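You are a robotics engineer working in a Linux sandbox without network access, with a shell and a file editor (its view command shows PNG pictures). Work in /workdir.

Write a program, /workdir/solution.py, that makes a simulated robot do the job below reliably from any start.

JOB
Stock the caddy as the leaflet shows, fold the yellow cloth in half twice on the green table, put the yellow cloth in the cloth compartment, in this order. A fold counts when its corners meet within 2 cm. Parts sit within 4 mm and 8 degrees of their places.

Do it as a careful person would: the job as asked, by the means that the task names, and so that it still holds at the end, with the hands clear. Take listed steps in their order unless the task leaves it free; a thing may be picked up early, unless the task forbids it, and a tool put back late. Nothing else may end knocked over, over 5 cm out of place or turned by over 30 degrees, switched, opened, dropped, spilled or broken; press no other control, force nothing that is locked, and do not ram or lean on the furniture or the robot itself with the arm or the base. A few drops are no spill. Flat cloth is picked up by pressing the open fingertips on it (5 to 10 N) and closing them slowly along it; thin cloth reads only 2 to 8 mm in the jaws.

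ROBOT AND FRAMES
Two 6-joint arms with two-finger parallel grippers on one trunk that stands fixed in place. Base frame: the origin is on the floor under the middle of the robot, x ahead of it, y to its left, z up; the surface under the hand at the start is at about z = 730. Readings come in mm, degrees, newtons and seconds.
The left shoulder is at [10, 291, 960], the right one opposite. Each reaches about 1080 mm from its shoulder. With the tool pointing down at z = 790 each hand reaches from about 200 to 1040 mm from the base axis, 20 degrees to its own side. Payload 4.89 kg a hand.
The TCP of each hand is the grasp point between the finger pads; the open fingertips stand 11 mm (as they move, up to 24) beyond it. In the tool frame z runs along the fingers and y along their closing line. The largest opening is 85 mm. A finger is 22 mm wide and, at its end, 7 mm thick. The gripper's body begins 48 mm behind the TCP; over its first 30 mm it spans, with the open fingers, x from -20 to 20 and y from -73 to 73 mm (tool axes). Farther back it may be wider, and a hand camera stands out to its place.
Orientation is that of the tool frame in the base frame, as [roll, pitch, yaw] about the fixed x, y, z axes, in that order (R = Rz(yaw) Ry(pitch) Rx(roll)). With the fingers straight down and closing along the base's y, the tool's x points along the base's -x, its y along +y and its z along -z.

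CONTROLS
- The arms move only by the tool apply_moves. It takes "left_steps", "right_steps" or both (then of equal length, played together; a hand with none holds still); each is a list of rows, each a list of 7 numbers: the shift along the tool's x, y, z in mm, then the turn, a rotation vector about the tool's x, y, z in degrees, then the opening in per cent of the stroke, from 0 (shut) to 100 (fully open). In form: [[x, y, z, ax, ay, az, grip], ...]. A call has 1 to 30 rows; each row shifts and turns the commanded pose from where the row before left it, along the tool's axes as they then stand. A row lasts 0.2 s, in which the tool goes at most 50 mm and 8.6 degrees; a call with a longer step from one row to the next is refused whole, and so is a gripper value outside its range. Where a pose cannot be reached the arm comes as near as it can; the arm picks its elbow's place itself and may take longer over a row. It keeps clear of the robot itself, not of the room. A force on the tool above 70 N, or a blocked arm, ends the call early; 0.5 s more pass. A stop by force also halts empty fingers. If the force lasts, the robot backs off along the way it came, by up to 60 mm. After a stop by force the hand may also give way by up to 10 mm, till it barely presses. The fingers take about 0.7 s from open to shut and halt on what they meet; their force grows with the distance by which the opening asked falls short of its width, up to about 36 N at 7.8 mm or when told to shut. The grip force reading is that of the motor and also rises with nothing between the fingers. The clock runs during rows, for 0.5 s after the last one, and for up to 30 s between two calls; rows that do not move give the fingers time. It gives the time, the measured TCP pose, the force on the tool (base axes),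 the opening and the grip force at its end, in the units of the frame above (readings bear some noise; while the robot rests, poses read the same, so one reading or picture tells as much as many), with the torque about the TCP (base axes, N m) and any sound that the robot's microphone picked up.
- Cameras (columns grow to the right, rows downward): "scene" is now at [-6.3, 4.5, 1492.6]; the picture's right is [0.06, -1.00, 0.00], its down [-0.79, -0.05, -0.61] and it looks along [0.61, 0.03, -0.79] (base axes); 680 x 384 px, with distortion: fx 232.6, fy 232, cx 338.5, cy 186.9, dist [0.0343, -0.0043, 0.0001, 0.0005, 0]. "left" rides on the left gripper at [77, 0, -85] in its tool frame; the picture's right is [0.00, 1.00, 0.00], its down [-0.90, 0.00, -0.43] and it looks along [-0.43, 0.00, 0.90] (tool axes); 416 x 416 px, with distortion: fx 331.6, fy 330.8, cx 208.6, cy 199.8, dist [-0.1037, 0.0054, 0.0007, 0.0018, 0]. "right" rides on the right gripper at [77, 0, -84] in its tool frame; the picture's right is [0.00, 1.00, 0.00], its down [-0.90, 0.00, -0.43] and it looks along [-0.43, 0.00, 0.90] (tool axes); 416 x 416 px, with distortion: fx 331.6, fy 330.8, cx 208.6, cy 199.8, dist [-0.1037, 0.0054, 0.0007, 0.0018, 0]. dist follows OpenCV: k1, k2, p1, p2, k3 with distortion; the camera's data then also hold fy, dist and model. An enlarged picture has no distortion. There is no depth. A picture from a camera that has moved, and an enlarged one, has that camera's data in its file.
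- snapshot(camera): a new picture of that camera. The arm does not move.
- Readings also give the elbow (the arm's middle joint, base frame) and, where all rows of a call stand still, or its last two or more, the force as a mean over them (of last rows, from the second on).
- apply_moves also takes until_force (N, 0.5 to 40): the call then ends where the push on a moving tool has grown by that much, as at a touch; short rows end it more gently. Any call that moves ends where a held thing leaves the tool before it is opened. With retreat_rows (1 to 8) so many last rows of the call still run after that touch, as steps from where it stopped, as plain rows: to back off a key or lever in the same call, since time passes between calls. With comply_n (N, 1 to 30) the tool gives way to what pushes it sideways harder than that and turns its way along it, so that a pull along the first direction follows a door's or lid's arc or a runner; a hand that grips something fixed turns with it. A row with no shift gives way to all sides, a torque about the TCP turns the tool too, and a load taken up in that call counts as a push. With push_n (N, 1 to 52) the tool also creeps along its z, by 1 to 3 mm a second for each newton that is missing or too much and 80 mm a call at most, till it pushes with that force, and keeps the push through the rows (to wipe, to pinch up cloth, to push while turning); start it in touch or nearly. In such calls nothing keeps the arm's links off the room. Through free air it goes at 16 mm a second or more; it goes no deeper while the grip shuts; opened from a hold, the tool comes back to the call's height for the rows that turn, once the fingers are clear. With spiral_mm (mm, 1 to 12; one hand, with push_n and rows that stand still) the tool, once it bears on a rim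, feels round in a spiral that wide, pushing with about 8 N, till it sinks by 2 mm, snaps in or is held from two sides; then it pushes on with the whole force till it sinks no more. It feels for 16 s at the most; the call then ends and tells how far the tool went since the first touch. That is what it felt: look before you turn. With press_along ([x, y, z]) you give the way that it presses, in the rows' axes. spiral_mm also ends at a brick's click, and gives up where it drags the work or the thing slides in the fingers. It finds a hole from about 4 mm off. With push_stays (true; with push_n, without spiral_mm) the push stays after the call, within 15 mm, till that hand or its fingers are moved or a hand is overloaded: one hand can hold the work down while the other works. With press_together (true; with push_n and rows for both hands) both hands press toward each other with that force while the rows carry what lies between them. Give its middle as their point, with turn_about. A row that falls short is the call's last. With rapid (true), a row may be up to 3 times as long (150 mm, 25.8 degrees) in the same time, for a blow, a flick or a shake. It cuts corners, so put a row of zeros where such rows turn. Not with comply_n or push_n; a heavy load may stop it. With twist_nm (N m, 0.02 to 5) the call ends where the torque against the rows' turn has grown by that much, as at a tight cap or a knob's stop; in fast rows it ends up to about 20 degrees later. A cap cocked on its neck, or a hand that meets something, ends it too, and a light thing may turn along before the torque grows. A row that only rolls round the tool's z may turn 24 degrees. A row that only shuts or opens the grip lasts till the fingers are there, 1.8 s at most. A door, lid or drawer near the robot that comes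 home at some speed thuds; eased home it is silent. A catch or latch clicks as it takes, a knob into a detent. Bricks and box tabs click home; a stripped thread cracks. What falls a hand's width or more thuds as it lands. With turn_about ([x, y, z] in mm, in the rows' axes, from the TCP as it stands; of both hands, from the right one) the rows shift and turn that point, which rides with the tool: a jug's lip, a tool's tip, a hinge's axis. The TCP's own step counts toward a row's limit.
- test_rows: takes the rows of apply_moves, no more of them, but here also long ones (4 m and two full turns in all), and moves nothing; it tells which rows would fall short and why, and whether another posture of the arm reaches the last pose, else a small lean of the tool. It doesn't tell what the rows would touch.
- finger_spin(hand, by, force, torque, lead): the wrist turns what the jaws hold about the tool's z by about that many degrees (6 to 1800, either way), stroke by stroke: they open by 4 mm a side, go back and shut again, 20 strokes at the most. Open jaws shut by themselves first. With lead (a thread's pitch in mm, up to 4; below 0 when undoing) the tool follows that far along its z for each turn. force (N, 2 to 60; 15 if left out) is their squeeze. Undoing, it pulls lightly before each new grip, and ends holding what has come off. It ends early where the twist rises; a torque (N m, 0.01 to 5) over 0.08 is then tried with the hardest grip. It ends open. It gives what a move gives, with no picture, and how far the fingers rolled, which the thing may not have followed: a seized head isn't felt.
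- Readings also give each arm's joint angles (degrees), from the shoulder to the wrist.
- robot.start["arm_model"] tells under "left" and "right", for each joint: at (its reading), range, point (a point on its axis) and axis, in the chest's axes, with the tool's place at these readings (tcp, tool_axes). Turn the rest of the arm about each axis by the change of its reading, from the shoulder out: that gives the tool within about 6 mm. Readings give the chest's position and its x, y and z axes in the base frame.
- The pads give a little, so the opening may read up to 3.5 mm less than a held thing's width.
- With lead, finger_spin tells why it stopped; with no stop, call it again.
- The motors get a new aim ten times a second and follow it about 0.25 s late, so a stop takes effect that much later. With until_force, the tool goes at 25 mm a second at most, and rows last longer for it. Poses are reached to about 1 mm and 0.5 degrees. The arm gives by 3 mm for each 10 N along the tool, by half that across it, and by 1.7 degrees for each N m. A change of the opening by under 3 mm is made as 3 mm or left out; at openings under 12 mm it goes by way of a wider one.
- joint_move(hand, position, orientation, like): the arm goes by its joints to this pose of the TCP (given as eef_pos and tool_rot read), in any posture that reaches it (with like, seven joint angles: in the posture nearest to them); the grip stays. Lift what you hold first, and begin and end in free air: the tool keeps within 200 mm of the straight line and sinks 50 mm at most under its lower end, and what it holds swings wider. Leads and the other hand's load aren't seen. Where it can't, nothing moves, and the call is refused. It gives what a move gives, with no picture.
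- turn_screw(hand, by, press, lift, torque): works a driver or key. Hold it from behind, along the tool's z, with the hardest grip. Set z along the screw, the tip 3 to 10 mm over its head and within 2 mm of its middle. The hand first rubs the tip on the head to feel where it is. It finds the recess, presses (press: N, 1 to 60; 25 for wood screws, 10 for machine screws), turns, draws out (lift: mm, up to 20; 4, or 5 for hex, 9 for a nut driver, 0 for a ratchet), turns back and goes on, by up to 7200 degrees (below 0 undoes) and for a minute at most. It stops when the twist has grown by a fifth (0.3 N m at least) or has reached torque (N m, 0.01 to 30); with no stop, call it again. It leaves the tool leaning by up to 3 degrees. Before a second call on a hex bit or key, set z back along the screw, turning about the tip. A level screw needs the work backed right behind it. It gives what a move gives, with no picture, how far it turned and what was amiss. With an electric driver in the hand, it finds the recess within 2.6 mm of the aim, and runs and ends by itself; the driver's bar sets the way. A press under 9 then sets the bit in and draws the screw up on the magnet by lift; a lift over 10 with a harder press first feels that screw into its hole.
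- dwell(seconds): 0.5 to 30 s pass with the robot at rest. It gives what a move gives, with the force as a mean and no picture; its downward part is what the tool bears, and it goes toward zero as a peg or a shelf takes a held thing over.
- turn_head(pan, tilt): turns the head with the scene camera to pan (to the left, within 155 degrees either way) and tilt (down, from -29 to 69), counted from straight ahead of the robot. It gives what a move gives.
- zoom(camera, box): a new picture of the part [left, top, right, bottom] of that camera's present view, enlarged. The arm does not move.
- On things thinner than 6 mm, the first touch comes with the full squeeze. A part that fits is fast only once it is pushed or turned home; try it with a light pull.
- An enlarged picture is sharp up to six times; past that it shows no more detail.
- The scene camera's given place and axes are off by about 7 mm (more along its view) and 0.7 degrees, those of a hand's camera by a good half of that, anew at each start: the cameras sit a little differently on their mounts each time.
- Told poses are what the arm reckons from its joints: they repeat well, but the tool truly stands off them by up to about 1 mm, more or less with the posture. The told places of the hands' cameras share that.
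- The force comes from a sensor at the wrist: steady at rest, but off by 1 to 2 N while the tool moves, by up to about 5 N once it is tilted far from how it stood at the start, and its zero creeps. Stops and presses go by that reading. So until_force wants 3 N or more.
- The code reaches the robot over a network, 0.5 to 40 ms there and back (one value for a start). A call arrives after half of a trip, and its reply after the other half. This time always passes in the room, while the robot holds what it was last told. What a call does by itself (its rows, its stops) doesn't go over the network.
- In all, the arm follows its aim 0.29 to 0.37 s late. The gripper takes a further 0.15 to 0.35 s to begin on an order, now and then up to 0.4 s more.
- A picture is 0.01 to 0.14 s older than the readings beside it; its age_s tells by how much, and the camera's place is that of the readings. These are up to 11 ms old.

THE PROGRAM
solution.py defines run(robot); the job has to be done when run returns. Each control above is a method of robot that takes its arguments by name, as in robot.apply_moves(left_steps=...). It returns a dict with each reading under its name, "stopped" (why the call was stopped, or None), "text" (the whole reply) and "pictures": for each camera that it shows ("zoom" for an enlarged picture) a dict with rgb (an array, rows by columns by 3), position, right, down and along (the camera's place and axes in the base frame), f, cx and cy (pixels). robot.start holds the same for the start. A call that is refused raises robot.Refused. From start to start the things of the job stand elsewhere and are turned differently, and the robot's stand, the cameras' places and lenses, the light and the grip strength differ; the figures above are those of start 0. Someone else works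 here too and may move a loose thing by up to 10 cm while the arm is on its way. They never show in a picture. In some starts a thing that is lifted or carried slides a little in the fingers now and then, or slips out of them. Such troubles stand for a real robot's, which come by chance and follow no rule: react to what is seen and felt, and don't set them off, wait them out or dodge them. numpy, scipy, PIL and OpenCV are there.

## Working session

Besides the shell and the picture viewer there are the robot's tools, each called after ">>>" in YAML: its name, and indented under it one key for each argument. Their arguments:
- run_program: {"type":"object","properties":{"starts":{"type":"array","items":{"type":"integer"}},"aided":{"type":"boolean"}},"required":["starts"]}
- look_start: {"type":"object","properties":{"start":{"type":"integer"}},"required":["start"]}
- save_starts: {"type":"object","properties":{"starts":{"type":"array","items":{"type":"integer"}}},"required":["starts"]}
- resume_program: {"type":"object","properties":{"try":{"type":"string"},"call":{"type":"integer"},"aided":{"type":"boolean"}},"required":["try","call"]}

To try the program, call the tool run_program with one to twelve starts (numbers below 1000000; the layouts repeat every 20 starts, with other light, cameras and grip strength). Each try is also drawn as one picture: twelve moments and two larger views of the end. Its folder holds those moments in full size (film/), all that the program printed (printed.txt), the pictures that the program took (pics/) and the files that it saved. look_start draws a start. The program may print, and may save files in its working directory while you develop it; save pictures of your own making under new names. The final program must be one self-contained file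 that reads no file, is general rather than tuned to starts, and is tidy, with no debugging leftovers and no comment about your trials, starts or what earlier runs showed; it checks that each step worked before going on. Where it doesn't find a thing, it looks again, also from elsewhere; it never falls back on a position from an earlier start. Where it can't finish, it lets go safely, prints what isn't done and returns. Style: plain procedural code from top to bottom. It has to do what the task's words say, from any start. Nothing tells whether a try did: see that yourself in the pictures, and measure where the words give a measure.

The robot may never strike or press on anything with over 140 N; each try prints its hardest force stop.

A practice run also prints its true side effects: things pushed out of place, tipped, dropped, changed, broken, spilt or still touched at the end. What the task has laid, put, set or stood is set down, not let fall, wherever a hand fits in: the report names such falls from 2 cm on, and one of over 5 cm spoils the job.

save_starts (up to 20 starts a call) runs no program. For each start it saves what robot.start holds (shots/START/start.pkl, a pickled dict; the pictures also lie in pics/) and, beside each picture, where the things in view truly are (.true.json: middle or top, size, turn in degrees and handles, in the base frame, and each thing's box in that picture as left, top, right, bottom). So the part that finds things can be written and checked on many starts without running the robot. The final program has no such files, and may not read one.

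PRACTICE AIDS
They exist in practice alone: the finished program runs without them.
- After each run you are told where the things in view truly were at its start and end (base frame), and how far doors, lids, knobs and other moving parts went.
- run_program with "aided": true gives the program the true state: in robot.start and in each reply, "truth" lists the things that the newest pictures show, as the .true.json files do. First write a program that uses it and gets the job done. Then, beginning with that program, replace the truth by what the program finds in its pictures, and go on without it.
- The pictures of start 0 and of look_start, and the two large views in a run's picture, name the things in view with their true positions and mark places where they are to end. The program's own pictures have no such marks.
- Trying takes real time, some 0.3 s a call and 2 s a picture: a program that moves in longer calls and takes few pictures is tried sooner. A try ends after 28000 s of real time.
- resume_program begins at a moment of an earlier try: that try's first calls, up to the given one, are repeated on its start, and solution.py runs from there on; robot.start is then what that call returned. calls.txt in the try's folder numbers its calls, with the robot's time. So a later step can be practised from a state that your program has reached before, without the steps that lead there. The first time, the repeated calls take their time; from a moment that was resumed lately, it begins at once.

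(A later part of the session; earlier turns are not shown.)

>>> resume_program:
  try: "025_start5"
  call: 76
  aided: true

```text
start 5: the program ran to its end; ended at 277 s after 32 calls; force stops 0; side effects: none; picture: runs/027_start5/film.png
truly, at the start (base frame, mm): contact spray can middle [603.0, -238.0, 778.0], turned -55.0 degrees; screen cleaner middle [935.0, -224.0, 775.0], turned 111.0 degrees; dusting brush middle [939.0, -348.0, 768.0], turned -150.0 degrees; solder dispenser middle [886.0, -276.0, 761.0], turned -124.0 degrees; heat paste middle [729.0, -316.0, 749.0], turned -25.0 degrees; orange tape roll middle [640.0, -322.0, 739.0], turned 114.0 degrees; fuse pack middle [712.0, -202.0, 745.0], turned -67.0 degrees; yellow cloth middle [738.0, 242.0, 749.0], its own corners [[654.0, 287.0, 731.0], [688.0, 223.0, 730.0], [808.0, 166.0, 731.0], [713.0, 296.0, 733.0]], 22% lying open; green table top [848.0, 127.0, 730.0], turned -90.0 degrees; cloth compartment top [769.0, -40.0, 736.0], turned -90.0 degrees; grey caddy middle [703.0, -40.0, 744.0], turned -90.0 degrees
truly, at the end (base frame, mm): contact spray can middle [603.0, -238.0, 778.0], turned -55.0 degrees; screen cleaner middle [935.0, -224.0, 775.0], turned 111.0 degrees; dusting brush middle [939.0, -348.0, 768.0], turned -150.0 degrees; solder dispenser middle [886.0, -276.0, 761.0], turned -124.0 degrees; heat paste middle [729.0, -316.0, 749.0], turned -25.0 degrees; orange tape roll middle [640.0, -322.0, 739.0], turned 114.0 degrees; fuse pack middle [712.0, -202.0, 745.0], turned -67.0 degrees; yellow cloth middle [790.0, -24.0, 743.0], its own corners [[738.0, 49.0, 751.0], [740.0, 41.0, 745.0], [754.0, 47.0, 742.0], [704.0, 26.0, 737.0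]], 26% lying open; green table top [848.0, 127.0, 730.0], turned -90.0 degrees; cloth compartment top [769.0, -40.0, 736.0], turned -90.0 degrees; grey caddy middle [703.0, -40.0, 744.0], turned -90.0 degrees; folded blue t-shirt middle [738.0, -652.0, 759.0], turned -89.0 degrees; folded blue t-shirt middle [734.0, -662.0, 739.0], turned -91.0 degrees; leaflet middle [1027.0, 46.0, 863.0], turned -82.0 degrees
```

```bash
cd /workdir; ls runs | tail -3; for d in runs/026* runs/027*; do grep -E "^(LOOK|PINCH|FLAT|FOLD|STOW|NOTE)|STOP" $d/log.txt | cut -c1-170; done
```

```text
025_start9
026_start11
027_start5
NOTE runs/025_start11 14:02:26
LOOK 1 <module t 171.9 open 0.97 sides [266.4 268.2 266.4 267.2] flaws [0.54 0.46 0.97 0.84] gaps (272 271 268 270 384 381)
FLAT 171.9 (272 271 268 270 384 381)
PINCH fold True (l [515.0 344.5] 2.2 6) (r [505.2 105.4] 1.9 35)
LOOK 2 run t 204.5 open 0.50 sides [134.0 269.8 131.9 270.6] flaws [4.8 4.8 5.1 5.1] gaps (272 1 273 4 273 272)
FOLD1 204.5 (272 1 273 4 273 272)
PINCH fold True (l [562.0 303.6] 3.7 35) (r [483.2 235.4] 3.3 7)
LOOK 3 run t 238.7 open 0.25 sides [120.1 144.5 134.0 130.0] flaws [10.8 9.5 9.7 9.4] gaps (22 15 14 7 13 25)
FOLD2 238.7 (22 15 14 7 13 25) ((3 -6 5) (-12 8 -2) (3 6 -2) (6 -8 0))
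PINCH put_away True (l [448.6 273.8] 3.3 34) (r [449.3 177.7] 3.0 35)
NOTE hang ([533.8 6.4 919.5] [533.6 -87.4 917.6])
NOTE down ([674.2 6.0 772.1] [674.4 -87.7 772.8])
LOOK 4 run t 268.1 open 0.25 sides [118.8 130.0 138.8 130.2] flaws [11.3 11.2 9.2 9.8] gaps (23 14 21 16 34 16)
STOW 268.1 (23 14 21 16 34 16) ((18 -2 -1) (-4 8 2) (-16 2 1) (2 -7 -1)) 14:10:45
NOTE runs/025_start5 14:18:12
LOOK 1 <module t 179.7 open 0.97 sides [268.5 271.4 270.3 270.1] flaws [0.21 0.25 0.75 0.26] gaps (270 271 273 272 391 376)
FLAT 179.7 (270 271 273 272 391 376)
PINCH fold True (l [726.9 358.6] 2.4 2) (r [696.0 121.1] 2.4 6)
LOOK 2 run t 213.9 open 0.50 sides [135.6 279.5 129.5 272.6] flaws [4.8 4.8 5.2 4.8] gaps (275 8 271 11 281 266)
FOLD1 213.9 (275 8 271 11 281 266)
PINCH fold True (l [705.0 303.9] 2.8 11) (r [627.4 235.6] 3.2 6)
LOOK 3 run t 248.4 open 0.24 sides [135.2 136.4 132.4 124.1] flaws [9.9 9.2 9.3 10.0] gaps (8 7 14 6 9 14)
FOLD2 248.4 (8 7 14 6 9 14) ((-2 -1 -2) (6 -1 -2) (4 3 4) (-8 -1 -2))
PINCH put_away True (l [589.7 272.0] 4.4 28) (r [591.2 181.8] 4.4 8)
NOTE hang ([685.7 10.2 920.0] [684.5 -90.5 918.4])
NOTE down ([825.3 9.9 772.2] [823.9 -90.5 770.0])
LOOK 4 run t 276.9 open 0.26 sides [141.1 134.1 151.4 99.2] flaws [11.9 9.1 8.6 11.1] gaps (10 16 54 43 18 40)
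STOW 276.9 (10 16 54 43 18 40) ((4 8 7) (6 0 1) (20 6 -2) (-30 -15 -7)) 14:25:31
```

```bash
cd /workdir && python3 - <<'EOF'
import glob,cv2,numpy as np
rows=[]
for d in ('026_start11','027_start5'):
    f=sorted(glob.glob(f'runs/{d}/top*.png'))
    rows.append(np.hstack([cv2.resize(cv2.imread(x)[70:390,70:390],(480,480),interpolation=cv2.INTER_CUBIC) for x in f[1:]]))
cv2.imwrite('pics/m.png',np.vstack(rows))
EOF
grep -v TEXT runs/027_start5/log.txt | cut -c1-210 | tail -32; ls runs/027_start5 runs/027_start5/pics runs/027_start5/film | tr '\n' ' '
```

```text
#11 209.8 appl lay_doubled:1480 (l [508.9 288.2 881.7] F [-0.70 -0.70 -0.40] w 14.0 gf 0) (r [669.5 109.7 880.8] F [0.10 -3.1 -0.10] w 14.4 gf 0)
#12 213.9 appl look_down:1067 (l [699.1 254.8 1120.9] F [0.00 1.40 -1.00] w 85.2 gf 0) (r [599.9 -76.6 990.0] F [0.40 -0.40 -0.50] w 85.2 gf 0)
#13 None snap snapshot:304
LOOK 2 run t 213.9 open 0.50 sides [135.6 279.5 129.5 272.6] flaws [4.8 4.8 5.2 4.8] gaps (275 8 271 11 281 266)
FOLD1 213.9 (275 8 271 11 281 266)
#14 219.6 appl hover:1199 (l [701.3 300.0 772.1] F [-0.10 0.00 0.20] w 54.0 gf 0) (r [631.5 239.1 772.1] F [0.00 -1.5 0.10] w 54.4 gf 0)
#15 221.1 appl press:1172 (l [701.2 300.3 753.6] F [-1.30 0.10 5.4] w 54.4 gf 1) (r [631.3 239.2 752.5] F [-0.90 -1.7 3.3] w 54.4 gf 0)
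#16 222.2 appl press:1172 (l [701.2 300.1 753.5] F [-2.2 0.00 7.4] w 54.4 gf 1) (r [631.4 239.2 752.4] F [-0.80 -2.0 5.2] w 54.8 gf 1)
#17 232.7 appl slide_fingers:1189 (l [701.1 301.0 761.7] F [-1.6 -0.60 0.20] w 2.8 gf 11) (r [631.1 238.5 761.1] F [1.30 0.00 -0.20] w 3.2 gf 6)
PINCH fold True (l [705.0 303.9] 2.8 11) (r [627.4 235.6] 3.2 6)
#18 234.2 appl carry_cloth:1224 (l [707.6 307.0 902.1] F [-6.7 -4.4 -0.20] w 2.8 gf 10) (r [624.5 232.8 903.8] F [5.8 4.0 -0.70] w 3.2 gf 6)
#19 236.7 appl carry_cloth:1224 (l [756.7 279.3 888.4] F [-0.90 -7.7 1.00] w 3.2 gf 10) (r [756.4 167.0 887.4] F [-0.80 6.7 -0.90] w 3.2 gf 6)
#20 240.4 appl carry_cloth:1224 (l [586.6 279.3 761.7] F [0.30 -8.0 3.9] w 3.2 gf 11) (r [587.7 167.0 760.4] F [1.10 2.6 0.50] w 2.8 gf 6)
#21 243.3 appl lay_doubled:1480 (l [546.1 281.9 880.5] F [-0.50 -2.7 1.20] w 14.0 gf 0) (r [546.2 165.4 879.5] F [1.10 -3.1 0.20] w 14.0 gf 0)
#22 248.4 appl look_down:1067 (l [698.8 255.1 1119.9] F [0.00 1.00 -1.20] w 85.2 gf 0) (r [600.4 -76.4 990.0] F [0.00 -0.30 -0.30] w 85.2 gf 0)
#23 None snap snapshot:304
LOOK 3 run t 248.4 open 0.24 sides [135.2 136.4 132.4 124.1] flaws [9.9 9.2 9.3 10.0] gaps (8 7 14 6 9 14)
FOLD2 248.4 (8 7 14 6 9 14) ((-2 -1 -2) (6 -1 -2) (4 3 4) (-8 -1 -2))
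#24 253.6 appl hover:1199 (l [587.4 266.7 771.2] F [-0.10 -0.90 1.7] w 60.4 gf 0) (r [589.7 187.6 770.8] F [-0.60 -1.7 -0.10] w 60.0 gf 0)
#25 255.1 appl press:1172 (l [588.5 265.6 752.8] F [-0.30 -0.40 9.7] w 61.2 gf 2) (r [588.9 187.9 752.4] F [-0.20 -0.60 4.2] w 60.4 gf 1)
#26 256.2 appl press:1172 (l [588.4 265.6 752.8] F [-0.30 -0.60 9.7] w 61.2 gf 2) (r [589.0 188.1 752.1] F [-1.20 -2.3 6.9] w 60.8 gf 2)
#27 260.9 appl slide_fingers:1189 (l [614.1 267.7 762.5] F [-0.30 -1.9 1.40] w 4.4 gf 28) (r [613.7 188.1 761.8] F [-0.80 0.50 1.40] w 4.4 gf 8)
PINCH put_away True (l [589.7 272.0] 4.4 28) (r [591.2 181.8] 4.4 8)
#28 265.8 appl carry_cloth:1224 (l [685.7 10.2 920.0] F [-0.90 -4.1 0.00] w 4.4 gf 28) (r [684.5 -90.5 918.4] F [-0.70 3.6 -0.50] w 3.2 gf 3)
NOTE hang ([685.7 10.2 920.0] [684.5 -90.5 918.4])
#29 269.5 appl carry_cloth:1224 (l [825.3 9.9 772.2] F [-1.40 -3.9 2.9] w 4.4 gf 28) (r [823.9 -90.5 770.0] F [-1.20 2.2 2.5] w 4.0 gf 7)
NOTE down ([825.3 9.9 772.2] [823.9 -90.5 770.0])
#30 272.4 appl put_away:1522 (l [840.2 11.2 889.5] F [0.40 0.00 0.10] w 21.6 gf 0) (r [839.2 -90.8 888.1] F [-0.60 -1.10 -0.30] w 22.0 gf 0)
#31 276.9 appl look_down:1067 (l [715.0 -39.1 1117.7] F [-0.20 0.80 0.10] w 84.8 gf 0) (r [599.3 -369.1 990.2] F [0.30 -0.10 -0.40] w 85.2 gf 0)
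#32 None snap snapshot:304
LOOK 4 run t 276.9 open 0.26 sides [141.1 134.1 151.4 99.2] flaws [11.9 9.1 8.6 11.1] gaps (10 16 54 43 18 40)
STOW 276.9 (10 16 54 43 18 40) ((4 8 7) (6 0 1) (20 6 -2) (-30 -15 -7)) 14:25:31
runs/027_start5: calls.txt film film.png log.txt looks.pkl pics printed.txt solution.py top01_<module.png top02_run.png top03_run.png top04_run.png  runs/027_start5/film: 00_0s.png 01_20s.png 02_44s.png 03_57s.png 04_80s.png 05_100s.png 06_118s.png 07_144s.png 08_171s.png 09_199s.png 10_233s.png 11_277s.png  runs/027_start5/pics: 101_left.json 101_left.png 102_left.json 102_left.png 116_left.json 116_left.png 129_left.json 129_left.png 139_left.json 139_left.png 
```

View /workdir/pics/m.png

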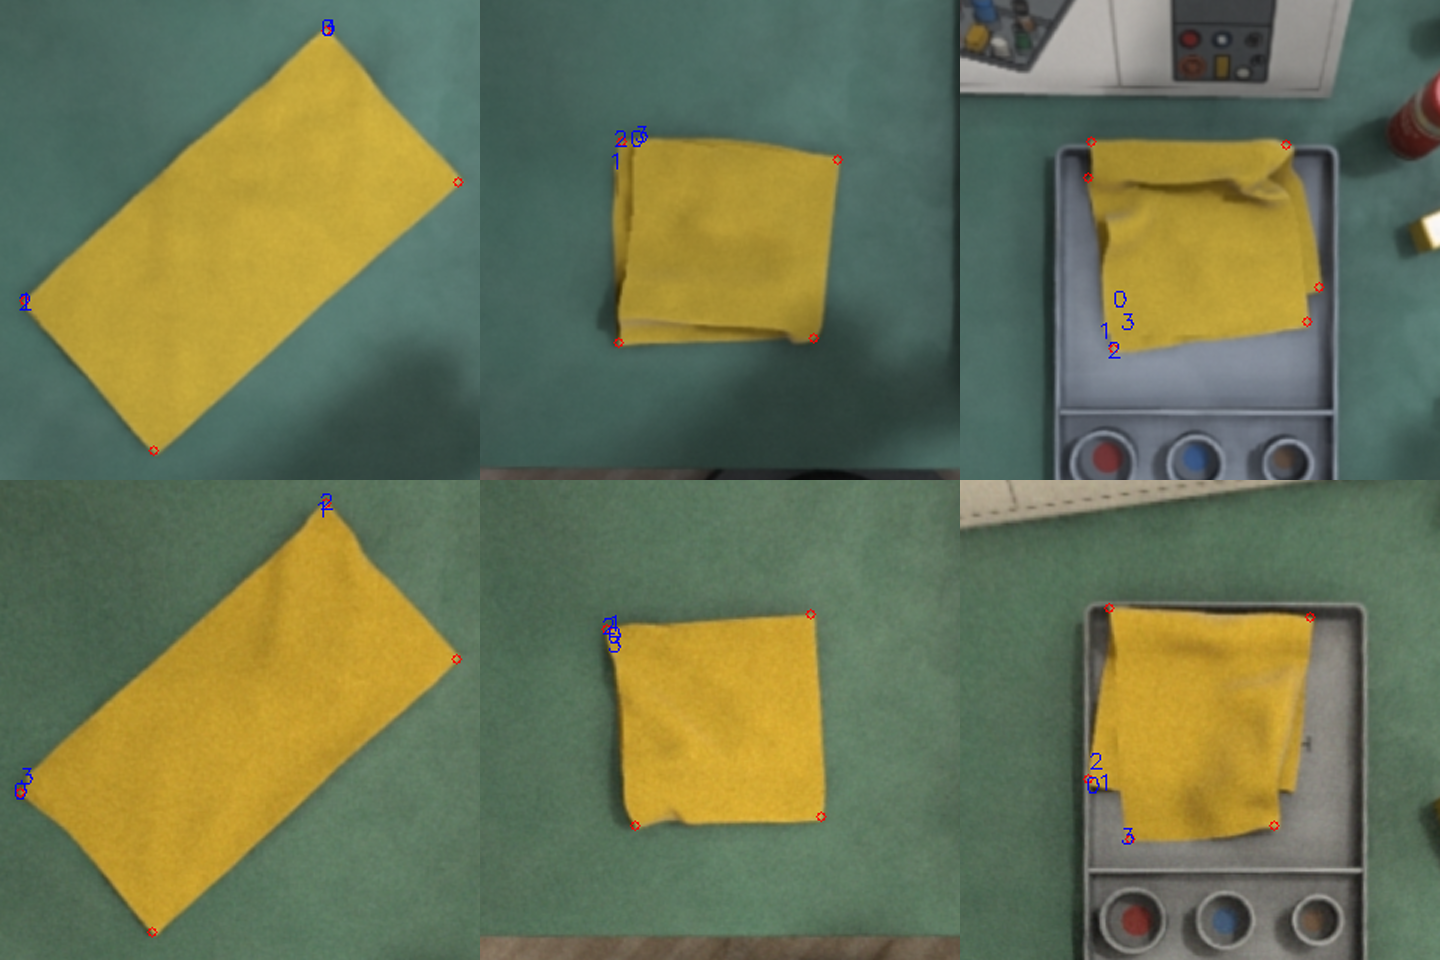

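```bash
cd /workdir && for r in 016 017 018 019; do echo "== $r"; ls runs/${r}_start7 | tr '\n' ' '; echo; (cat runs/${r}_start7/log.txt 2>/dev/null || cat runs/${r}_start7/printed.txt) | cut -c1-190 | tail -14; done; sed -n '/^def run/,$p' runs/019_start7/solution.py | cut -c1-220
```

```text
== 016
calls.txt cam_pinch1_left.png cam_pinch1_right.png cam_pinch2_left.png cam_pinch2_right.png cam_pinch3_left.png cam_pinch3_right.png film film.png log.txt pics printed.txt solution.py top01_flat.png top02_fold1.png top03_fold2.png top04_stow.png 
CLOSE 46 (628, -140) 95 90
CLOSE 46 (703, -140) 30 90
CLOSE 46 (719, -140) 16 90
OFF left 407.3 ['stops so far: 1']
OFF right 247.1 ['stops so far: 1']
held3 tips [[599, 104, 1061], [588, 66, 810]] corners [[583, 28, 817], [578, 47, 820], [504, 221, 734], [522, 207, 745]]
REACH left [ 606.  102. 1284.] 835 0
OFF left 21.5 ['stops so far: 1']
OFF right 20.7 ['stops so far: 1']
REACH left [ 604.  103. 1262.] 817 0
REACH left [ 604.  103. 1262.] 817 0
stow cloth [599.0, 119.0, 739.0] [[555.0, 6.0, 734.0], [568.0, 26.0, 742.0], [504.0, 221.0, 734.0], [523.0, 207.0, 746.0]] 0.41 {'top_z': 774.0}
area 0.129
STOW [25, 220, 205, 203, 186, 26]
== 017
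calls.txt film film.png log.txt pics printed.txt solution.py top01_flat.png top02_fold1.png top03_fold2.png 
fold1 cloth [561.0, 152.0, 734.0] [[499.0, 9.0, 731.0], [511.0, 17.0, 731.0], [503.0, 295.0, 731.0], [496.0, 283.0, 736.0]] 0.49 {'top_z': 755.0}
area 0.488
FOLD1 [14, 286, 278, 274, 266, 14]
[500.  10.] [632.  21.] [502. 295.] [624. 294.]
RIDGE 2a l F 6 7 z 755.7 w 2.3 gf 33.6 dt 4.7
2a tips [[614, 154, 729], [480, -400, 1006]] corners [[522, 13, 731], [532, 24, 731], [527, 288, 731], [519, 279, 736]]
RIDGE 2b l F 7 7 z 755.8 w 8.7 gf 27.5 dt 6.9
2b tips [[543, 153, 729], [480, -400, 1006]] corners [[501, 38, 731], [515, 44, 731], [511, 265, 731], [504, 253, 737]]
up2 tips [[543, 153, 789], [480, -400, 1006]] corners [[481, 70, 731], [515, 44, 734], [510, 265, 731], [491, 220, 733]]
hang2 tips [[528, 73, 865], [480, -400, 1006]] corners [[476, 62, 754], [522, 45, 734], [557, 221, 731], [489, 85, 766]]
held2 tips [[528, 228, 742], [480, -400, 1006]] corners [[475, 118, 733], [532, 49, 732], [563, 239, 731], [491, 128, 739]]
fold2 cloth [537.0, 161.0, 746.0] [[474.0, 117.0, 732.0], [532.0, 49.0, 732.0], [563.0, 239.0, 731.0], [491.0, 127.0, 738.0]] 0.23 {'top_z': 783.0}
area 0.224
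FOLD2 [89, 151, 192, 20, 88, 133]
== 018
calls.txt film film.png log.txt pics printed.txt solution.py top01_flat.png top02_fold1.png top03_fold2.png top04_stow.png 
RIDGE 2b l F 8 7 z 755.8 w 3.9 gf 5.0 dt 10.2
2b tips [550, 154, 729] corners [[493, 67, 732], [492, 67, 731], [494, 248, 731], [495, 231, 735]]
up2 tips [550, 154, 779] corners [[490, 89, 731], [490, 91, 731], [492, 228, 731], [494, 213, 736]]
hang2 tips [528, 73, 835] corners [[468, 53, 750], [473, 63, 742], [474, 81, 734], [475, 90, 753]]
held2 tips [528, 198, 742] corners [[466, 114, 734], [471, 107, 734], [477, 100, 734], [471, 121, 731]]
fold2 cloth [535.0, 174.0, 735.0] [[466.0, 114.0, 735.0], [471.0, 107.0, 735.0], [477.0, 100.0, 734.0], [471.0, 120.0, 731.0]] 0.25 {'top_z': 754.0}
area 0.249
FOLD2 [8, 17, 9, 8, 13, 21]
PLOW 3 l F 5 10 z 755.3 w 3.9 gf 34.0 dt 7.1
hang3 tips [720, -89, 945] corners [[708, -102, 969], [709, -101, 974], [706, -106, 972], [719, -93, 953]]
held3 tips [614, -195, 744] corners [[602, -208, 767], [603, -207, 772], [600, -212, 770], [613, -199, 751]]
stow cloth [655.0, -139.0, 751.0] [[585.0, -197.0, 756.0], [585.0, -195.0, 755.0], [583.0, -197.0, 753.0], [615.0, -189.0, 737.0]] 0.18 {'top_z': 777.0}
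area 0.181
STOW [2, 3, 3, 36, 35, 36]
== 019
calls.txt film film.png log.txt pics printed.txt solution.py top01_flat.png top02_hurt.png top03_A.png top04_B.png 
area 0.899
SIDES [248. 268. 263. 272.] diag 381 363 z [731. 731. 735. 733.]
IRON [(1, 2), (10, 3)]
IRON [(6, 4)]
IRON [(7, 5)]
A cloth [612.0, 91.0, 732.0] [[472.0, -46.0, 731.0], [746.0, -47.0, 730.0], [752.0, 224.0, 735.0], [478.0, 232.0, 732.0]] 0.96 {'top_z': 738.0}
area 0.998
SIDES [274. 271. 274. 278.] diag 389 387 z [731. 730. 735. 732.]
IRON [(2, 7), (8, 6)]
IRON [(5, 4)]
IRON [(6, 6)]
B cloth [610.0, 92.0, 732.0] [[478.0, -49.0, 732.0], [748.0, -36.0, 731.0], [740.0, 232.0, 735.0], [477.0, 224.0, 732.0]] 0.97 {'top_z': 740.0}
area 0.998
SIDES [270. 268. 263. 273.] diag 384 376 z [732. 731. 735. 732.]
def run(robot):
    begin(robot)
    c=cloth(robot.start); cad=truth(robot.start,'grey caddy')['centre']
    S['caddy']=cad[:2]; S['front']=cad[0]-195; S['wall']=cad[1]+93
    I=np.eye(3); S['boxes']=[(np.array([*cad[:2],744]),np.array([155,93,14]),I),(np.array([cad[0]-50,cad[1],785]),np.array([20,80,48]),I),
      (np.array([cad[0]+194+48+10,cad[1]+120,862]),np.array([10,210,141]),Rot.from_euler('y',20,degrees=True).as_matrix())]
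    k,V=flatten(c['centre']); W=[S['front']+170,S['wall']+200]
    if k is None: return
    print('FLAT',S['r']['time'],gaps(S['yellow cloth']))
    if not fold1(k,V): return
    k,t=look(W,'fold1'); print('FOLD1',gaps(t))
    if not fold2(k): return
    k,t=look(W,'fold2'); print('FOLD2',gaps(t))
    stow(k)
    k,t=look([cad[0]+66,cad[1]+40],'stow'); print('STOW',gaps(t))
def setup(robot):
    begin(robot); cad=CAD
    S['caddy']=cad[:2]; S['front']=cad[0]-195; S['wall']=cad[1]+93
    I=np.eye(3); S['boxes']=[(np.array([*cad[:2],744]),np.array([155,93,14]),I),(np.array([cad[0]-50,cad[1],785]),np.array([20,80,48]),I),
      (np.array([cad[0]+194+48+10,cad[1]+120,862]),np.array([10,210,141]),Rot.from_euler('y',20,degrees=True).as_matrix())]
CAD=[603,-140]


def press_rows(hs,widths,shift,f):
    n=len(widths); rows={}
    for h in hs:
        R=S['cmd'][h][1]; d=R.T@np.array([*(shift[h] if shift else (0,0)),0.]); w0=S['grip'][h]*.85
        rows[h+'_steps']=[[0,0,0,0,0,0,w0/.85]]*4+[[*map(float,d*abs(b-a)/abs(widths[-1]-w0)),0,0,0,b/.85] for a,b in zip([w0]+widths,widths)]
        S['grip'][h]=widths[-1]/.85
    r=call('apply_moves',**rows,push_n=f)
    if r['stopped']: print('STOP press',r['stopped'][:100])
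    for h in hs: S['cmd'][h]=pose(h)
    return r
def press_pinch(g,w=44,f=7,tag='',dw=4,lift=10,pull=None):
    move(**{h:[(*leaned(h,q,max(120,tips(h)[2]-880),R),w/.85),(tcp(q,R,w,50),R),(tcp(q,R,w,4),)] for h,(q,R) in g.items()},wait=1)
    t=S['r']['time']; F0={h:S['r'][h+'_ft_force'][2] for h in g}
    r=press_rows(list(g),[float(v) for v in np.arange(w-dw,11,-dw)]+[0,0],pull,f)
    move(**{h:[(S['cmd'][h][0]+[0,0,lift],)] for h in g})
    for h in g: print('PINCH',tag,h[0],'w0',w,'F',round(r[h+'_ft_force'][2]-F0[h]),'z',r[h+'_eef_pos'][2],'w',r[h+'_width'],S['r'][h+'_width'],'gf',S['r'][h+'_grasp_force'],'dt',round(r['time']-t,1))
    return {h:S['r'][h+'_width']>.9 for h in g}
def unpinch(hs,w,push=None,f=4):
    F0={h:S['r'][h+'_ft_force'][2] for h in hs}; t=S['r']['time']
    r=press_rows(hs,[float(v) for v in np.arange(12,w,4)]+[w,w],push,f)
    print('UNPINCH',[(round(r[h+'_ft_force'][2]-F0[h]),r[h+'_eef_pos'][2],r[h+'_width']) for h in hs],round(r['time']-t,1))
    move(**{h:[(S['cmd'][h][0]+[0,0,25],),leaned(h,tips(h)[:2],120,upright(S['cmd'][h][1]))] for h in hs})
def corners(t): return np.array(t['own_corners'],float)
def extremes(k):
    m=k.mean(0); return [k[np.argmax((k-m)@d)] for d in([-1,-1],[1,-1],[-1,1],[1,1])]
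def links(h,p,R):
    "points along the arm from the elbow to the gripper's body"
    s=1 if h=='left' else -1; base=np.array([60,420.*s,960])
    W=np.array(p)-242*R[:,2]; d=W-base
    phi=np.arctan2(d[1],d[0])+s*np.arcsin(min(1,134/np.hypot(d[0],d[1])))
    n=np.array([-np.sin(phi),np.cos(phi),0]); W2=W-100*unit(np.cross(R[:,2],n)); W1=W2+s*127*n
    v=W1-base; v-=n*(v@n); L=min(norm(v),816); e=unit(v); a=(L*L+425**2-392**2)/(2*L)
    E=base-s*7*n+a*e+np.sqrt(max(0,425**2-a*a))*np.cross(e,n)
    P=[E,W1,W2,W,p-100*R[:,2]]
    return np.vstack([np.linspace(a,b,int(norm(b-a)/25)+2) for a,b in zip(P,P[1:])]),P
def apart(l,r):
    A,B=links('left',*l)[0],links('right',*r)[0]
    return np.linalg.norm(A[:,None]-B,axis=2).min()
def contact(R,w):
    "the lowest point of the fingertips, in tool axes"
    return np.array([-11*np.sign(R[2,0])*(abs(R[2,0])>.05),0,ext(w)])
def at(h,q,z,R,c):
    for a in range(0,46,3):
        Ra=tip(np.array(q)-SH[h],a)@R; p=np.array([*q,730+z])-Ra@c
        if reach(h,p,Ra)[0]<798: break
    return p,Ra
def press(hs,f):
    F0={h:S['r'][h+'_ft_force'][2] for h in hs}; F={h:0 for h in hs}
    for i in range(5):
        move(**{h:[(S['cmd'][h][0]-[0,0,(6 if i==0 else 3) if F[h]<1 else np.clip((f-F[h])/3.3,-6,4)],)] for h in hs},wait=1)
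        F={h:S['r'][h+'_ft_force'][2]-F0[h] for h in hs}
        if all(abs(v-f)<max(1.5,f/4) for v in F.values()): break
    return F0,F
def slide(hs,w0,widths,shift):
    p={h:S['cmd'][h][0] for h in hs}; e=widths[-1]
    return move(**{h:[(p[h]+np.array([*shift[h],0])*(w-w0)/(e-w0)-S['cmd'][h][1][:,2]*(ext(w)-ext(w0))*.7,None,w/.85) for w in widths] for h in hs})
def pinch_pair(g,w,f,pull,tag):
    move(**{h:[(*at(h,q,max(130,tips(h)[2]-880),R,contact(R,w)),w/.85),at(h,q,50,R,contact(R,w)),at(h,q,6,R,contact(R,w))] for h,(q,R) in g.items()},wait=2)
    t=S['r']['time']; F0,F=press(list(g),f)
    r=slide(list(g),w,[*np.arange(w-5,11,-5),0,0],pull)
    move(**{h:[(S['cmd'][h][0]+[0,0,14],)] for h in g})
    for h in g: print('PINCH',tag,h[0],'w0',w,'F',round(F[h]),round(r[h+'_ft_force'][2]-F0[h]),'z',r[h+'_eef_pos'][2],'w',r[h+'_width'],S['r'][h+'_width'],'gf',S['r'][h+'_grasp_force'],'dt',round(r['time']-t,1))
def unpinch(hs,w,push,f=4):
    t=S['r']['time']; F0,F=press(hs,f); r=slide(hs,0,[*np.arange(14,w,6),w,w],push)
    print('UNPINCH',[(round(F[h]),round(r[h+'_ft_force'][2]-F0[h])) for h in hs],round(r['time']-t,1))
    move(**{h:[(S['cmd'][h][0]+[0,0,25],),(S['cmd'][h][0]+[0,0,120],)] for h in hs})
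def pair(G,mid,z,head,D=None):
    P={h:at(h,np.array(mid)+s*way(head)*(D or G['D'])/2,z,Rz(head)@G[h],contact(G[h],0)) for h,s in zip(HANDS,(1,-1))}
    a=apart(P['left'],P['right'])
    if a<135: print('CLOSE',round(a),mid,z,head)
    return P
def take(a,b,inner,dep,w,f,lean,flips,tag):
    "inner: +1 if the cloth lies to the right of the line from b to a"
    v=unit(a-b); head=heading(v); u=inner*np.array([v[1],-v[0]]); e=dep*.707; pull=w*.22; G={'D':norm(a-b)-2*e-2*pull}; g={}
    for h,q,s in(('left',a,1),('right',b,-1)):
        d=unit(u-s*v); R=tip(d,lean)@down(heading(d)+flips[h]); g[h]=(q+d*dep,R); G[h]=Rz(-head)@R
        print(h,'reach',np.round(reach(h,tcp(g[h][0],R,w),R)),'clear',round(clearance(tcp(g[h][0],R,w),R,w)))
    pinch_pair(g,w,f,{'left':-v*pull,'right':v*pull},tag); rel(tag,330)
    G.update(e=e,pull=pull,w=w,head=head,mid=(a+b)/2+u*e,inner=inner); return G
def hang_fold(G,start,head,tr,tag):
    u=way(head-90)*G['inner']; P=lambda s,z:pair(G,start+u*s,z,head)
    carry(pair(G,G['mid'],110,G['head']),P(0,262),wait=1)
    carry(P(25,238),P(90,195),P(200,110),P(250,90),step=28)
    carry(P(200,85),P(150,55),step=25,wait=1)
    t=rel('before'+tag,330); O=corners(t)[tr,:2]
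    if tag=='1': b,a=O[np.argsort(O[:,1])]; head=heading(a-b); m=(a+b)/2+way(head-90)*G['inner']*G['e']
    else: m=O.mean(0)+u*G['e']+way(head)*(G['D']/2+G['e']+G['pull'])
    carry(pair(G,m+u*25,28,head),pair(G,m,7,head),step=20,wait=2)
    rel('held'+tag,330); v=way(head)*G['pull']
    unpinch(HANDS,G['w'],{'left':v,'right':-v})
def run(robot):
    setup(robot); W=[600,140]
    k,t=look(W,'flat'); O=corners(t); i=np.argsort(O[:,0]); b,a=O[i[:2]][np.argsort(O[i[:2],1])][:,:2]
    G=take(a,b,1,28,44,6,0,{'left':0,'right':0},'pinch1'); G['D']=272-2*G['e']-2*G['pull']-3
    hang_fold(G,np.array([S['front']+10,S['wall']+215]),90,i[2:],'1')
    k,t=look(W,'fold1'); print('FOLD1',gaps(t)); b,a,_,_=extremes(k)
    G=take(a,b,-1,28,40,8,24,{'left':180,'right':0},'pinch2')
    hang_fold(G,np.array([S['front']+150,S['wall']+70]),0,np.argsort(corners(t)[:,1])[2:],'2')
    k,t=look(W,'fold2'); print('FOLD2',gaps(t)); b,a,_,_=extremes(k)
    G=take(a,b,-1,30,42,10,24,{'left':180,'right':0},'pinch3')
    cx,cy=S['caddy']; P=lambda x,z:pair(G,(x,cy),z,90)
    carry(pair(G,G['mid'],250,G['head']),pair(G,(cx+66,cy+170),250,30),pair(G,(cx+66,cy+90),250,60),P(cx+66,250),P(cx+5,150),wait=1); rel('hang3',300)
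    carry(P(cx+3,118),P(cx+25,95),P(cx+100,30),P(cx+116,16),step=20); rel('held3',300)
    move(**{h:[(None,None,30)] for h in HANDS},wait=2); shift([0,0,200])
    k,t=look([cx+66,cy+40],'stow'); print('STOW',gaps(t))
def shift(*offs,**kw): return move(**{h:[(S['cmd'][h][0]+o,) for o in offs] for h in HANDS},**kw)
def tipzoom(h,tag):
    r=call('zoom',camera=h,box=[108,130,308,330]); cv2.imwrite(f'cam_{tag}_{h}.png',r['pictures']['zoom']['rgb'][...,::-1]); return r
def slide(hs,w0,widths,shift):
    p={h:S['cmd'][h][0] for h in hs}; e=widths[-1]
    return move(**{h:[(p[h]+np.array([*shift[h],0])*(w-w0)/(e-w0)-S['cmd'][h][1][:,2]*(ext(w)-ext(w0))*.9,None,w/.85) for w in widths] for h in hs})
def plow(g,w,fw,tag,f=6):
    "g: hand -> (contact point, d, R)"
    move(**{h:[(*at(h,q,max(130,tips(h)[2]-880),R,contact(R,w)),w/.85),at(h,q,50,R,contact(R,w)),at(h,q,6,R,contact(R,w))] for h,(q,d,R) in g.items()},wait=2)
    t=S['r']['time']; F0,F=press(list(g),f)
    r=slide(list(g),w,[*np.arange(w-6,11,-6),0,0],{h:g[h][1]*fw for h in g})
    for h in g:
        print('PLOW',tag,h[0],'F',round(F[h]),round(r[h+'_ft_force'][2]-F0[h]),'z',r[h+'_eef_pos'][2],'w',r[h+'_width'],'gf',r[h+'_grasp_force'],'dt',round(r['time']-t,1))
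        if r[h+'_grasp_force']<18: r2=grip(h,[3,0,0]); print('  reshut',r2[h+'_width'],r2[h+'_grasp_force'])
    move(**{h:[(S['cmd'][h][0]+[0,0,5],)] for h in g})
def take(a,b,inner,dep,w,fw,lean,flips,tag,both):
    v=unit(a-b); head=heading(v); u=inner*np.array([v[1],-v[0]]); e=(dep+fw)*.707; G={'D':norm(a-b)-2*e}; g={}
    for h,q,s in(('right',b,-1),('left',a,1)):
        d=unit(u-s*v); R=tip(d,lean[h])@down(heading(d)+flips[h]); g[h]=(q+d*dep,d,R); G[h]=Rz(-head)@R
    if both: plow(g,w,fw,tag)
    else:
        for h in g: plow({h:g[h]},w,fw,tag)
    shift([0,0,30])
    for h in HANDS: r=tipzoom(h,tag)
    rel(tag,330)
    G.update(e=e,fw=fw,w=w,head=head,mid=(a+b)/2+u*e,inner=inner); return G
def hang_fold(G,start,head,tr,tag,both):
    u=way(head-90)*G['inner']; P=lambda s,z:pair(G,start+u*s,z,head)
    carry(pair(G,G['mid'],110,G['head']),P(0,262),wait=1)
    carry(P(25,238),P(90,195),P(200,110),P(250,90),step=28)
    carry(P(200,85),P(150,55),step=25,wait=1)
    t=rel('before'+tag,330); O=corners(t)[tr,:2]
    if tag=='1': b,a=O[np.argsort(O[:,1])]; head=heading(a-b); m=(a+b)/2+way(head-90)*G['inner']*G['e']*.85
    else: m=O.mean(0)+u*G['e']*.85+way(head)*(G['D']/2+G['e'])
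    carry(pair(G,m+u*25,28,head),pair(G,m,8,head),step=20,wait=2)
    rel('held'+tag,330); v=way(head); u=way(head-90)*G['inner']; out={'left':unit(v-u)*G['fw'],'right':unit(-v-u)*G['fw']}
    if both: unpinch(HANDS,50,out)
    else:
        unpinch(['left'],50,out); go('left',S['cmd']['left'][0]+[40,100,0]); unpinch(['right'],50,out)
def run(robot):
    setup(robot); W=[600,140]
    k,t=look(W,'flat'); O=corners(t); i=np.argsort(O[:,0]); b,a=O[i[:2]][np.argsort(O[i[:2],1])][:,:2]
    G=take(a,b,1,22,76,12,{'left':0,'right':0},{'left':0,'right':0},'pinch1',True); G['D']=272-2*G['e']-3
    hang_fold(G,np.array([S['front']+10,S['wall']+215]),90,i[2:],'1',True)
    k,t=look(W,'fold1'); print('FOLD1',gaps(t)); b,a,_,_=extremes(k)
    G=take(a,b,-1,22,76,12,{'left':22,'right':8},{'left':180,'right':0},'pinch2',False)
    hang_fold(G,np.array([S['front']+150,S['wall']+70]),0,np.argsort(corners(t)[:,1])[2:],'2',False)
    k,t=look(W,'fold2'); print('FOLD2',gaps(t)); b,a,_,_=extremes(k)
    G=take(a,b,-1,24,82,12,{'left':22,'right':8},{'left':180,'right':0},'pinch3',False)
    cx,cy=S['caddy']; P=lambda x,z:pair(G,(x,cy),z,90)
    carry(pair(G,G['mid'],250,G['head']),pair(G,(cx+66,cy+170),250,30),pair(G,(cx+66,cy+90),250,60),P(cx+66,250),P(cx+5,150),wait=1); rel('hang3',300)
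    carry(P(cx+3,118),P(cx+25,95),P(cx+100,30),P(cx+116,16),step=20); rel('held3',300)
    move(**{h:[(None,None,30)] for h in HANDS},wait=2); shift([0,0,200])
    k,t=look([cx+66,cy+40],'stow'); print('STOW',gaps(t))
def tipzoom(h,tag):
    r=call('zoom',camera=h,box=[58,60,358,360]); return r
def slide(hs,w0,widths,shift):
    p={h:S['cmd'][h][0] for h in hs}; e=widths[-1]
    return move(**{h:[(p[h]+np.array([*shift[h],0])*(w-w0)/(e-w0)-S['cmd'][h][1][:,2]*(ext(w)-ext(w0))*.85,None,w/.85) for w in widths] for h in hs})
def ridge(g,w,tag,f=6,high=130):
    "g: hand -> (contact point, R)"
    move(**{h:[(*at(h,q,high,R,contact(R,w)),w/.85),at(h,q,min(45,high),R,contact(R,w)),at(h,q,6,R,contact(R,w))] for h,(q,R) in g.items()},wait=2)
    t=S['r']['time']; F0,F=press(list(g),f)
    r=slide(list(g),w,[*np.arange(w-5,11,-5),0,0],{h:(0,0) for h in g})
    for h in g:
        print('RIDGE',tag,h[0],'F',round(F[h]),round(r[h+'_ft_force'][2]-F0[h]),'z',r[h+'_eef_pos'][2],'w',r[h+'_width'],'gf',r[h+'_grasp_force'],'dt',round(r['time']-t,1))
def lay(P,start,u,L,tag,lean=40):
    "P(xy,z,tilt matrix) -> poses"
    T=lambda a:tip(-u,a)
    go_=lambda *ps,**kw:move(**{h:[p[h] for p in ps] for h in ps[0]},**kw)
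    go_(P(start,L+25,T(0)),wait=2); rel('hang'+tag,330)
    go_(P(start,L-3,T(0)),P(start+u*45,L-22,T(0)),P(start+u*(L+10),38,T(lean*.6)),P(start+u*(L+45),12,T(lean)),step=18,wait=1)
    rel('held'+tag,330); hs=list(P(start,0,T(0)))
    move(**{h:[(S['cmd'][h][0]+[0,0,4],None,16),(None,),(None,),(S['cmd'][h][0]+[*(u*(150-L)),24],),(S['cmd'][h][0]+[*(u*(150-L)),120],)] for h in hs},step=20)
def rel(tag,size=380):
    P=np.mean([tips(h) for h in HANDS if S['r'][h+'_width']<15] or [tips('left')],0) if '1' in tag else tips('left')
    t=truth(zoom_at([P[0]-20,P[1],(P[2]+730)/2],size),'yellow cloth')
    if t: print(tag,'tips',tips('left').round().astype(int).tolist(),'corners',np.array(t['own_corners']).astype(int).tolist())
    return t
def run(robot):
    setup(robot); W=[600,140]
    k,t=look(W,'flat'); O=corners(t)[:,:2]; a,b=O[2]+unit(O[3]-O[2])*138,O[1]+unit(O[0]-O[1])*136; v=unit(a-b); head=heading(v)
    ridge({'left':(a-v*16,down(head-180)),'right':(b+v*16,down(head))},44,'1'); D=246
    P=lambda q,z,T:{h:at(h,q+[0,s*D/2],z,T@down(-90*s),contact(down(),0)) for h,s in zip(HANDS,(1,-1))}
    carry(P((a+b)/2,150,np.eye(3)))
    lay(P,np.array([S['front']+45,S['wall']+200]),np.array([1.,0]),114,'1')
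    k,t=look(W,'fold1'); print('FOLD1',gaps(t)); nr,fr,nl,fl=extremes(k); a,b=(fr+fl)/2,(nr+nl)/2
    v=unit(nl+fl-nr-fr); u=np.array([v[1],-v[0]]); R=down(heading(u)); wd=(a-b)@u; print(nr,fr,nl,fl); q=b+u*58
    ridge({'left':(q,R)},80,'2a',8); tipzoom('left',''); rel('2a',330)
    move(left=[(S['cmd']['left'][0]+[0,0,8],None,10),(None,None,60),(None,)]); tipzoom('left','')
    ridge({'left':(q,R)},52,'2b',8,high=8); tipzoom('left',''); rel('2b',330)
    go('left',S['cmd']['left'][0]+[0,0,50]); rel('up2',330)
    P=lambda q,z,T:{'left':at('left',q,z,T@down(),contact(down(),0))}
    go('left',*P(q,125,np.eye(3))['left'])
    lay(P,np.array([S['front']+120,S['wall']+120]),np.array([0,1.]),80,'2')
    k,t=look(W,'fold2'); print('FOLD2',gaps(t))
    c=min(extremes(k),key=lambda e:norm(e-corners(t)[:,:2].mean(0))); d=inward(k,c)[0]; R=down(heading(d))
    plow({'left':(c+d*25,d,R)},84,10,'3'); tipzoom('left','')
    cx,cy=S['caddy']; u=unit([-1,-1]); e=np.array([cx+66,cy])+u*78; R=down(45); P=lambda s,z:at('left',e-u*s,z,R,contact(R,0))
    move(left=[(S['cmd']['left'][0]+[*(d*60),110],),(S['cmd']['left'][0]+[*(d*90),215],),P(150,215)],wait=2); rel('hang3',330)
    move(left=[P(150,178),P(120,150),P(25,40),P(0,14)],step=20); rel('held3',300)
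    go('left',None,None,25,wait=2); go('left',S['cmd']['left'][0]+[0,0,150])
    k,t=look([cx+66,cy+40],'stow'); print('STOW',gaps(t))
def iron(g,w,f):
    "g: hand -> (point, R, shift)"
    move(**{h:[(*at(h,q,max(70,tips(h)[2]-800),R,contact(R,0)),0),at(h,q,8,R,contact(R,0))] for h,(q,R,s) in g.items()},wait=2)
    F0,F=press(list(g),f); r=slide(list(g),0,[*np.arange(14,w,8),w,w],{h:g[h][2] for h in g})
    print('IRON',[(round(F[h]),round(r[h+'_ft_force'][2]-F0[h])) for h in g])
    move(**{h:[(S['cmd'][h][0]+[0,0,70],)] for h in g})
def sides(t):
    O=corners(t); print('SIDES',np.linalg.norm(O-np.roll(O,-1,0),axis=1).round(),'diag',round(norm(O[0]-O[2])),round(norm(O[1]-O[3])),'z',O[:,2]); return O[:,:2]
def Rn(h,d):
    return min((down(wrap(heading(d)+f)) for f in(0,180)),key=lambda R:abs(reach(h,[600,140,760],R)[1]))
def run(robot):
    setup(robot); W=[600,140]
    k,t=look(W,'flat'); O=sides(t); m=O.mean(0); d=[unit(m-q) for q in O]
    g={h:(O[i]+d[i]*24,Rn(h,d[i])) for h,i in(('left',2),('right',1))}
    g['right']=(g['right'][0],tip(d[1],-14)@g['right'][1])
    pinch(g,38); letgo(HANDS)
    k,t=look(W,'hurt'); O=sides(t)
    for pairs in((('left',3),('right',0)),(('left',2),),(('left',1),)):
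        if len(pairs)==1 and pairs[0][1]==2: go('right',[480,-300,1000])
        iron({h:(O[i]+d[i]*52,Rn(h,way(heading(d[i])+90)),-d[i]*38) for h,i in pairs},76,6)
    k,t=look(W,'A'); O=sides(t)
    for pairs in((('left',3),('right',0)),(('left',2),),(('left',1),)):
        if len(pairs)==1 and pairs[0][1]==2: go('right',[480,-300,1000])
        iron({h:(O[i]+d[i]*36,Rn(h,d[i]),d[i]*0) for h,i in pairs},66,6)
    k,t=look(W,'B'); O=sides(t)
```

```bash
cd /workdir && grep -h "^PINCH.*False" runs/025_start*/log.txt | cut -c7-100 | awk '{print $5,$6,$7,$8,$11,$12,$13,$14}' | tr -d '[])' | column -c 200; grep -h "STOP" runs/025_start*/log.txt | sed -E 's/.*(appl [a-z_]+).*STOP/\1/' | cut -c1-70 | sort | uniq -c; sed -n '/^LOOK 3 /,/^LOOK 5 /p' runs/025_start0/log.txt | grep -v TEXT | cut -c1-200; sed -n '/^LOOK 2 /,/^LOOK 3 /p' runs/025_start4/log.txt | grep -v TEXT | cut -c1-200
```

```text
      1 appl stretch_edge 11 (right hand): the force on the tool changed by as
      1 appl stretch_edge 12 (left hand): the force on the tool changed by as 
     12 appl stretch_edge 3 (left hand): the force on the tool changed by as m
      2 appl stretch_edge 3 (right hand): the force on the tool changed by as 
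     36 appl stretch_edge 4 (left hand): the force on the tool changed by as m
     15 appl stretch_edge 4 (right hand): the force on the tool changed by as 
     25 appl stretch_edge 5 (left hand): the force on the tool changed by as m
     17 appl stretch_edge 5 (right hand): the force on the tool changed by as 
      6 appl stretch_edge 6 (left hand): the force on the tool changed by as m
      7 appl stretch_edge 6 (right hand): the force on the tool changed by as 
      8 appl stretch_edge 7 (left hand): the force on the tool changed by as m
      4 appl stretch_edge 7 (right hand): the force on the tool changed by as 
      4 appl stretch_edge 8 (right hand): the force on the tool changed by as 
      3 appl stretch_edge 9 (left hand): the force on the tool changed by as m
      2 appl stretch_edge 9 (right hand): the force on the tool changed by as 
LOOK 3 spread t 99.9 open 0.63 sides [260.8 258.8 96.4 299.3] flaws [0.55 2.7 6.6 7.6] gaps (260 262 173 228 375 116)
#45 105.7 appl hover:1199 (l [535.0 337.6 773.0] F [0.40 -0.30 0.40] w 38.5 gf 0) (r [647.0 143.1 773.3] F [0.80 0.90 0.80] w 38.0 gf 0)
#46 107.2 appl press:1172 (l [536.3 336.2 753.6] F [-0.90 -0.40 7.2] w 38.5 gf 0) (r [647.2 142.4 754.1] F [0.00 -0.30 3.9] w 38.0 gf 0)
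#47 108.3 appl press:1172 (l [536.2 336.2 753.7] F [-0.40 -0.10 5.3] w 38.5 gf 0) (r [647.3 142.5 754.0] F [-0.50 -1.00 6.1] w 38.5 gf 1)
#48 110.5 appl slide_fingers:1189 (l [542.0 327.4 761.5] F [0.30 0.00 -0.30] w 2.3 gf 12) (r [642.1 150.6 760.4] F [0.00 -0.40 -0.10] w 0.00 gf 28)
PINCH stretch_edge False (l [536.2 336.0] 2.3 12) (r [647.0 142.0] 0.00 28)
#49 113.4 appl let_go:1212 (l [541.6 327.3 819.9] F [0.70 0.10 0.10] w 42.4 gf 0) (r [642.2 150.7 819.5] F [0.30 0.10 -0.50] w 42.1 gf 0)
#50 118.1 appl look_down:1067 (l [607.8 151.4 1118.3] F [1.00 -0.50 0.80] w 85.3 gf 0) (r [579.9 -177.2 988.7] F [0.70 0.30 -0.70] w 85.3 gf 0)
#51 None snap snapshot:304
LOOK 4 spread t 118.1 open 0.61 sides [260.0 248.7 97.9 300.3] flaws [0.47 1.8 7.4 6.6] gaps (262 245 155 229 361 118)
#52 124.0 appl hover:1199 (l [542.9 326.5 772.4] F [0.20 0.00 0.90] w 38.5 gf 0) (r [648.1 143.7 771.9] F [1.20 -0.40 0.20] w 38.0 gf 0)
#53 125.5 appl press:1172 (l [542.9 326.4 753.7] F [-0.40 0.20 4.1] w 38.5 gf 1) (r [647.8 142.9 754.1] F [0.20 -0.50 4.3] w 38.0 gf 0)
#54 126.6 appl press:1172 (l [542.9 326.4 753.7] F [-0.50 0.20 6.0] w 38.5 gf 0) (r [647.9 142.9 754.1] F [-0.60 -1.30 5.8] w 38.0 gf 0)
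#55 128.8 appl slide_fingers:1189 (l [548.4 317.5 760.9] F [0.10 -0.40 0.10] w 2.3 gf 12) (r [642.6 151.6 760.6] F [0.70 0.30 -0.40] w 0.00 gf 27)
PINCH stretch_edge False (l [543.2 326.1] 2.3 12) (r [648.0 143.0] 0.00 27)
#56 131.3 appl let_go:1212 (l [548.0 317.6 820.2] F [0.30 -0.60 0.40] w 42.4 gf 0) (r [642.8 151.6 819.2] F [1.00 0.30 -0.20] w 42.4 gf 0)
#57 136.4 appl look_down:1067 (l [608.1 151.3 1118.9] F [0.40 -0.60 0.80] w 85.3 gf 0) (r [579.8 -177.1 989.3] F [1.00 -0.50 -0.30] w 85.3 gf 0)
#58 None snap snapshot:304
LOOK 5 spread t 136.4 open 0.61 sides [261.5 234.6 103.8 303.2] flaws [0.41 2.1 7.1 6.6] gaps (264 231 149 230 361 115)
LOOK 2 spread t 71.2 open 0.42 sides [2.0 369.2 17.0 366.0] flaws [13.2 13.1 9.6 9.3] gaps (160 220 227 152 370 9)
#35 77.2 appl hover:1199 (l [611.6 292.1 772.0] F [0.00 -0.50 0.10] w 38.1 gf 0) (r [659.3 57.6 772.7] F [0.00 0.00 0.20] w 37.4 gf 0)
#36 78.6 appl press:1172 (l [612.8 292.4 754.3] F [-0.50 0.70 5.9] w 38.5 gf 0) (r [659.0 56.7 752.7] F [-0.70 -0.30 2.9] w 37.4 gf 0)
#37 79.6 appl press:1172 (l [612.8 292.4 754.3] F [-0.40 0.80 5.9] w 38.5 gf 0) (r [659.0 56.6 752.7] F [-0.80 -0.40 5.1] w 37.4 gf 0)
#38 81.6 appl slide_fingers:1189 (l [614.4 282.8 761.2] F [0.10 0.40 -0.40] w 0.00 gf 30) (r [656.5 66.8 760.0] F [-0.30 0.20 -0.30] w 2.1 gf 41)
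PINCH stretch_edge False (l [612.3 292.5] 0.00 30) (r [659.2 57.1] 2.1 41)
#39 84.0 appl let_go:1212 (l [614.3 282.8 819.6] F [-0.40 -0.40 -0.90] w 42.0 gf 0) (r [656.7 66.7 820.0] F [-0.30 0.20 -0.20] w 42.0 gf 0)
#40 88.8 appl look_down:1067 (l [651.8 154.1 1119.9] F [0.10 0.50 -0.50] w 85.0 gf 0) (r [599.8 -177.0 989.7] F [-0.30 0.00 0.20] w 85.0 gf 0)
#41 None snap snapshot:304
LOOK 3 spread t 88.8 open 0.42 sides [1.41 370.2 16.0 367.0] flaws [13.1 13.2 9.6 9.6] gaps (160 218 224 154 369 6)bash: column: command not found
```

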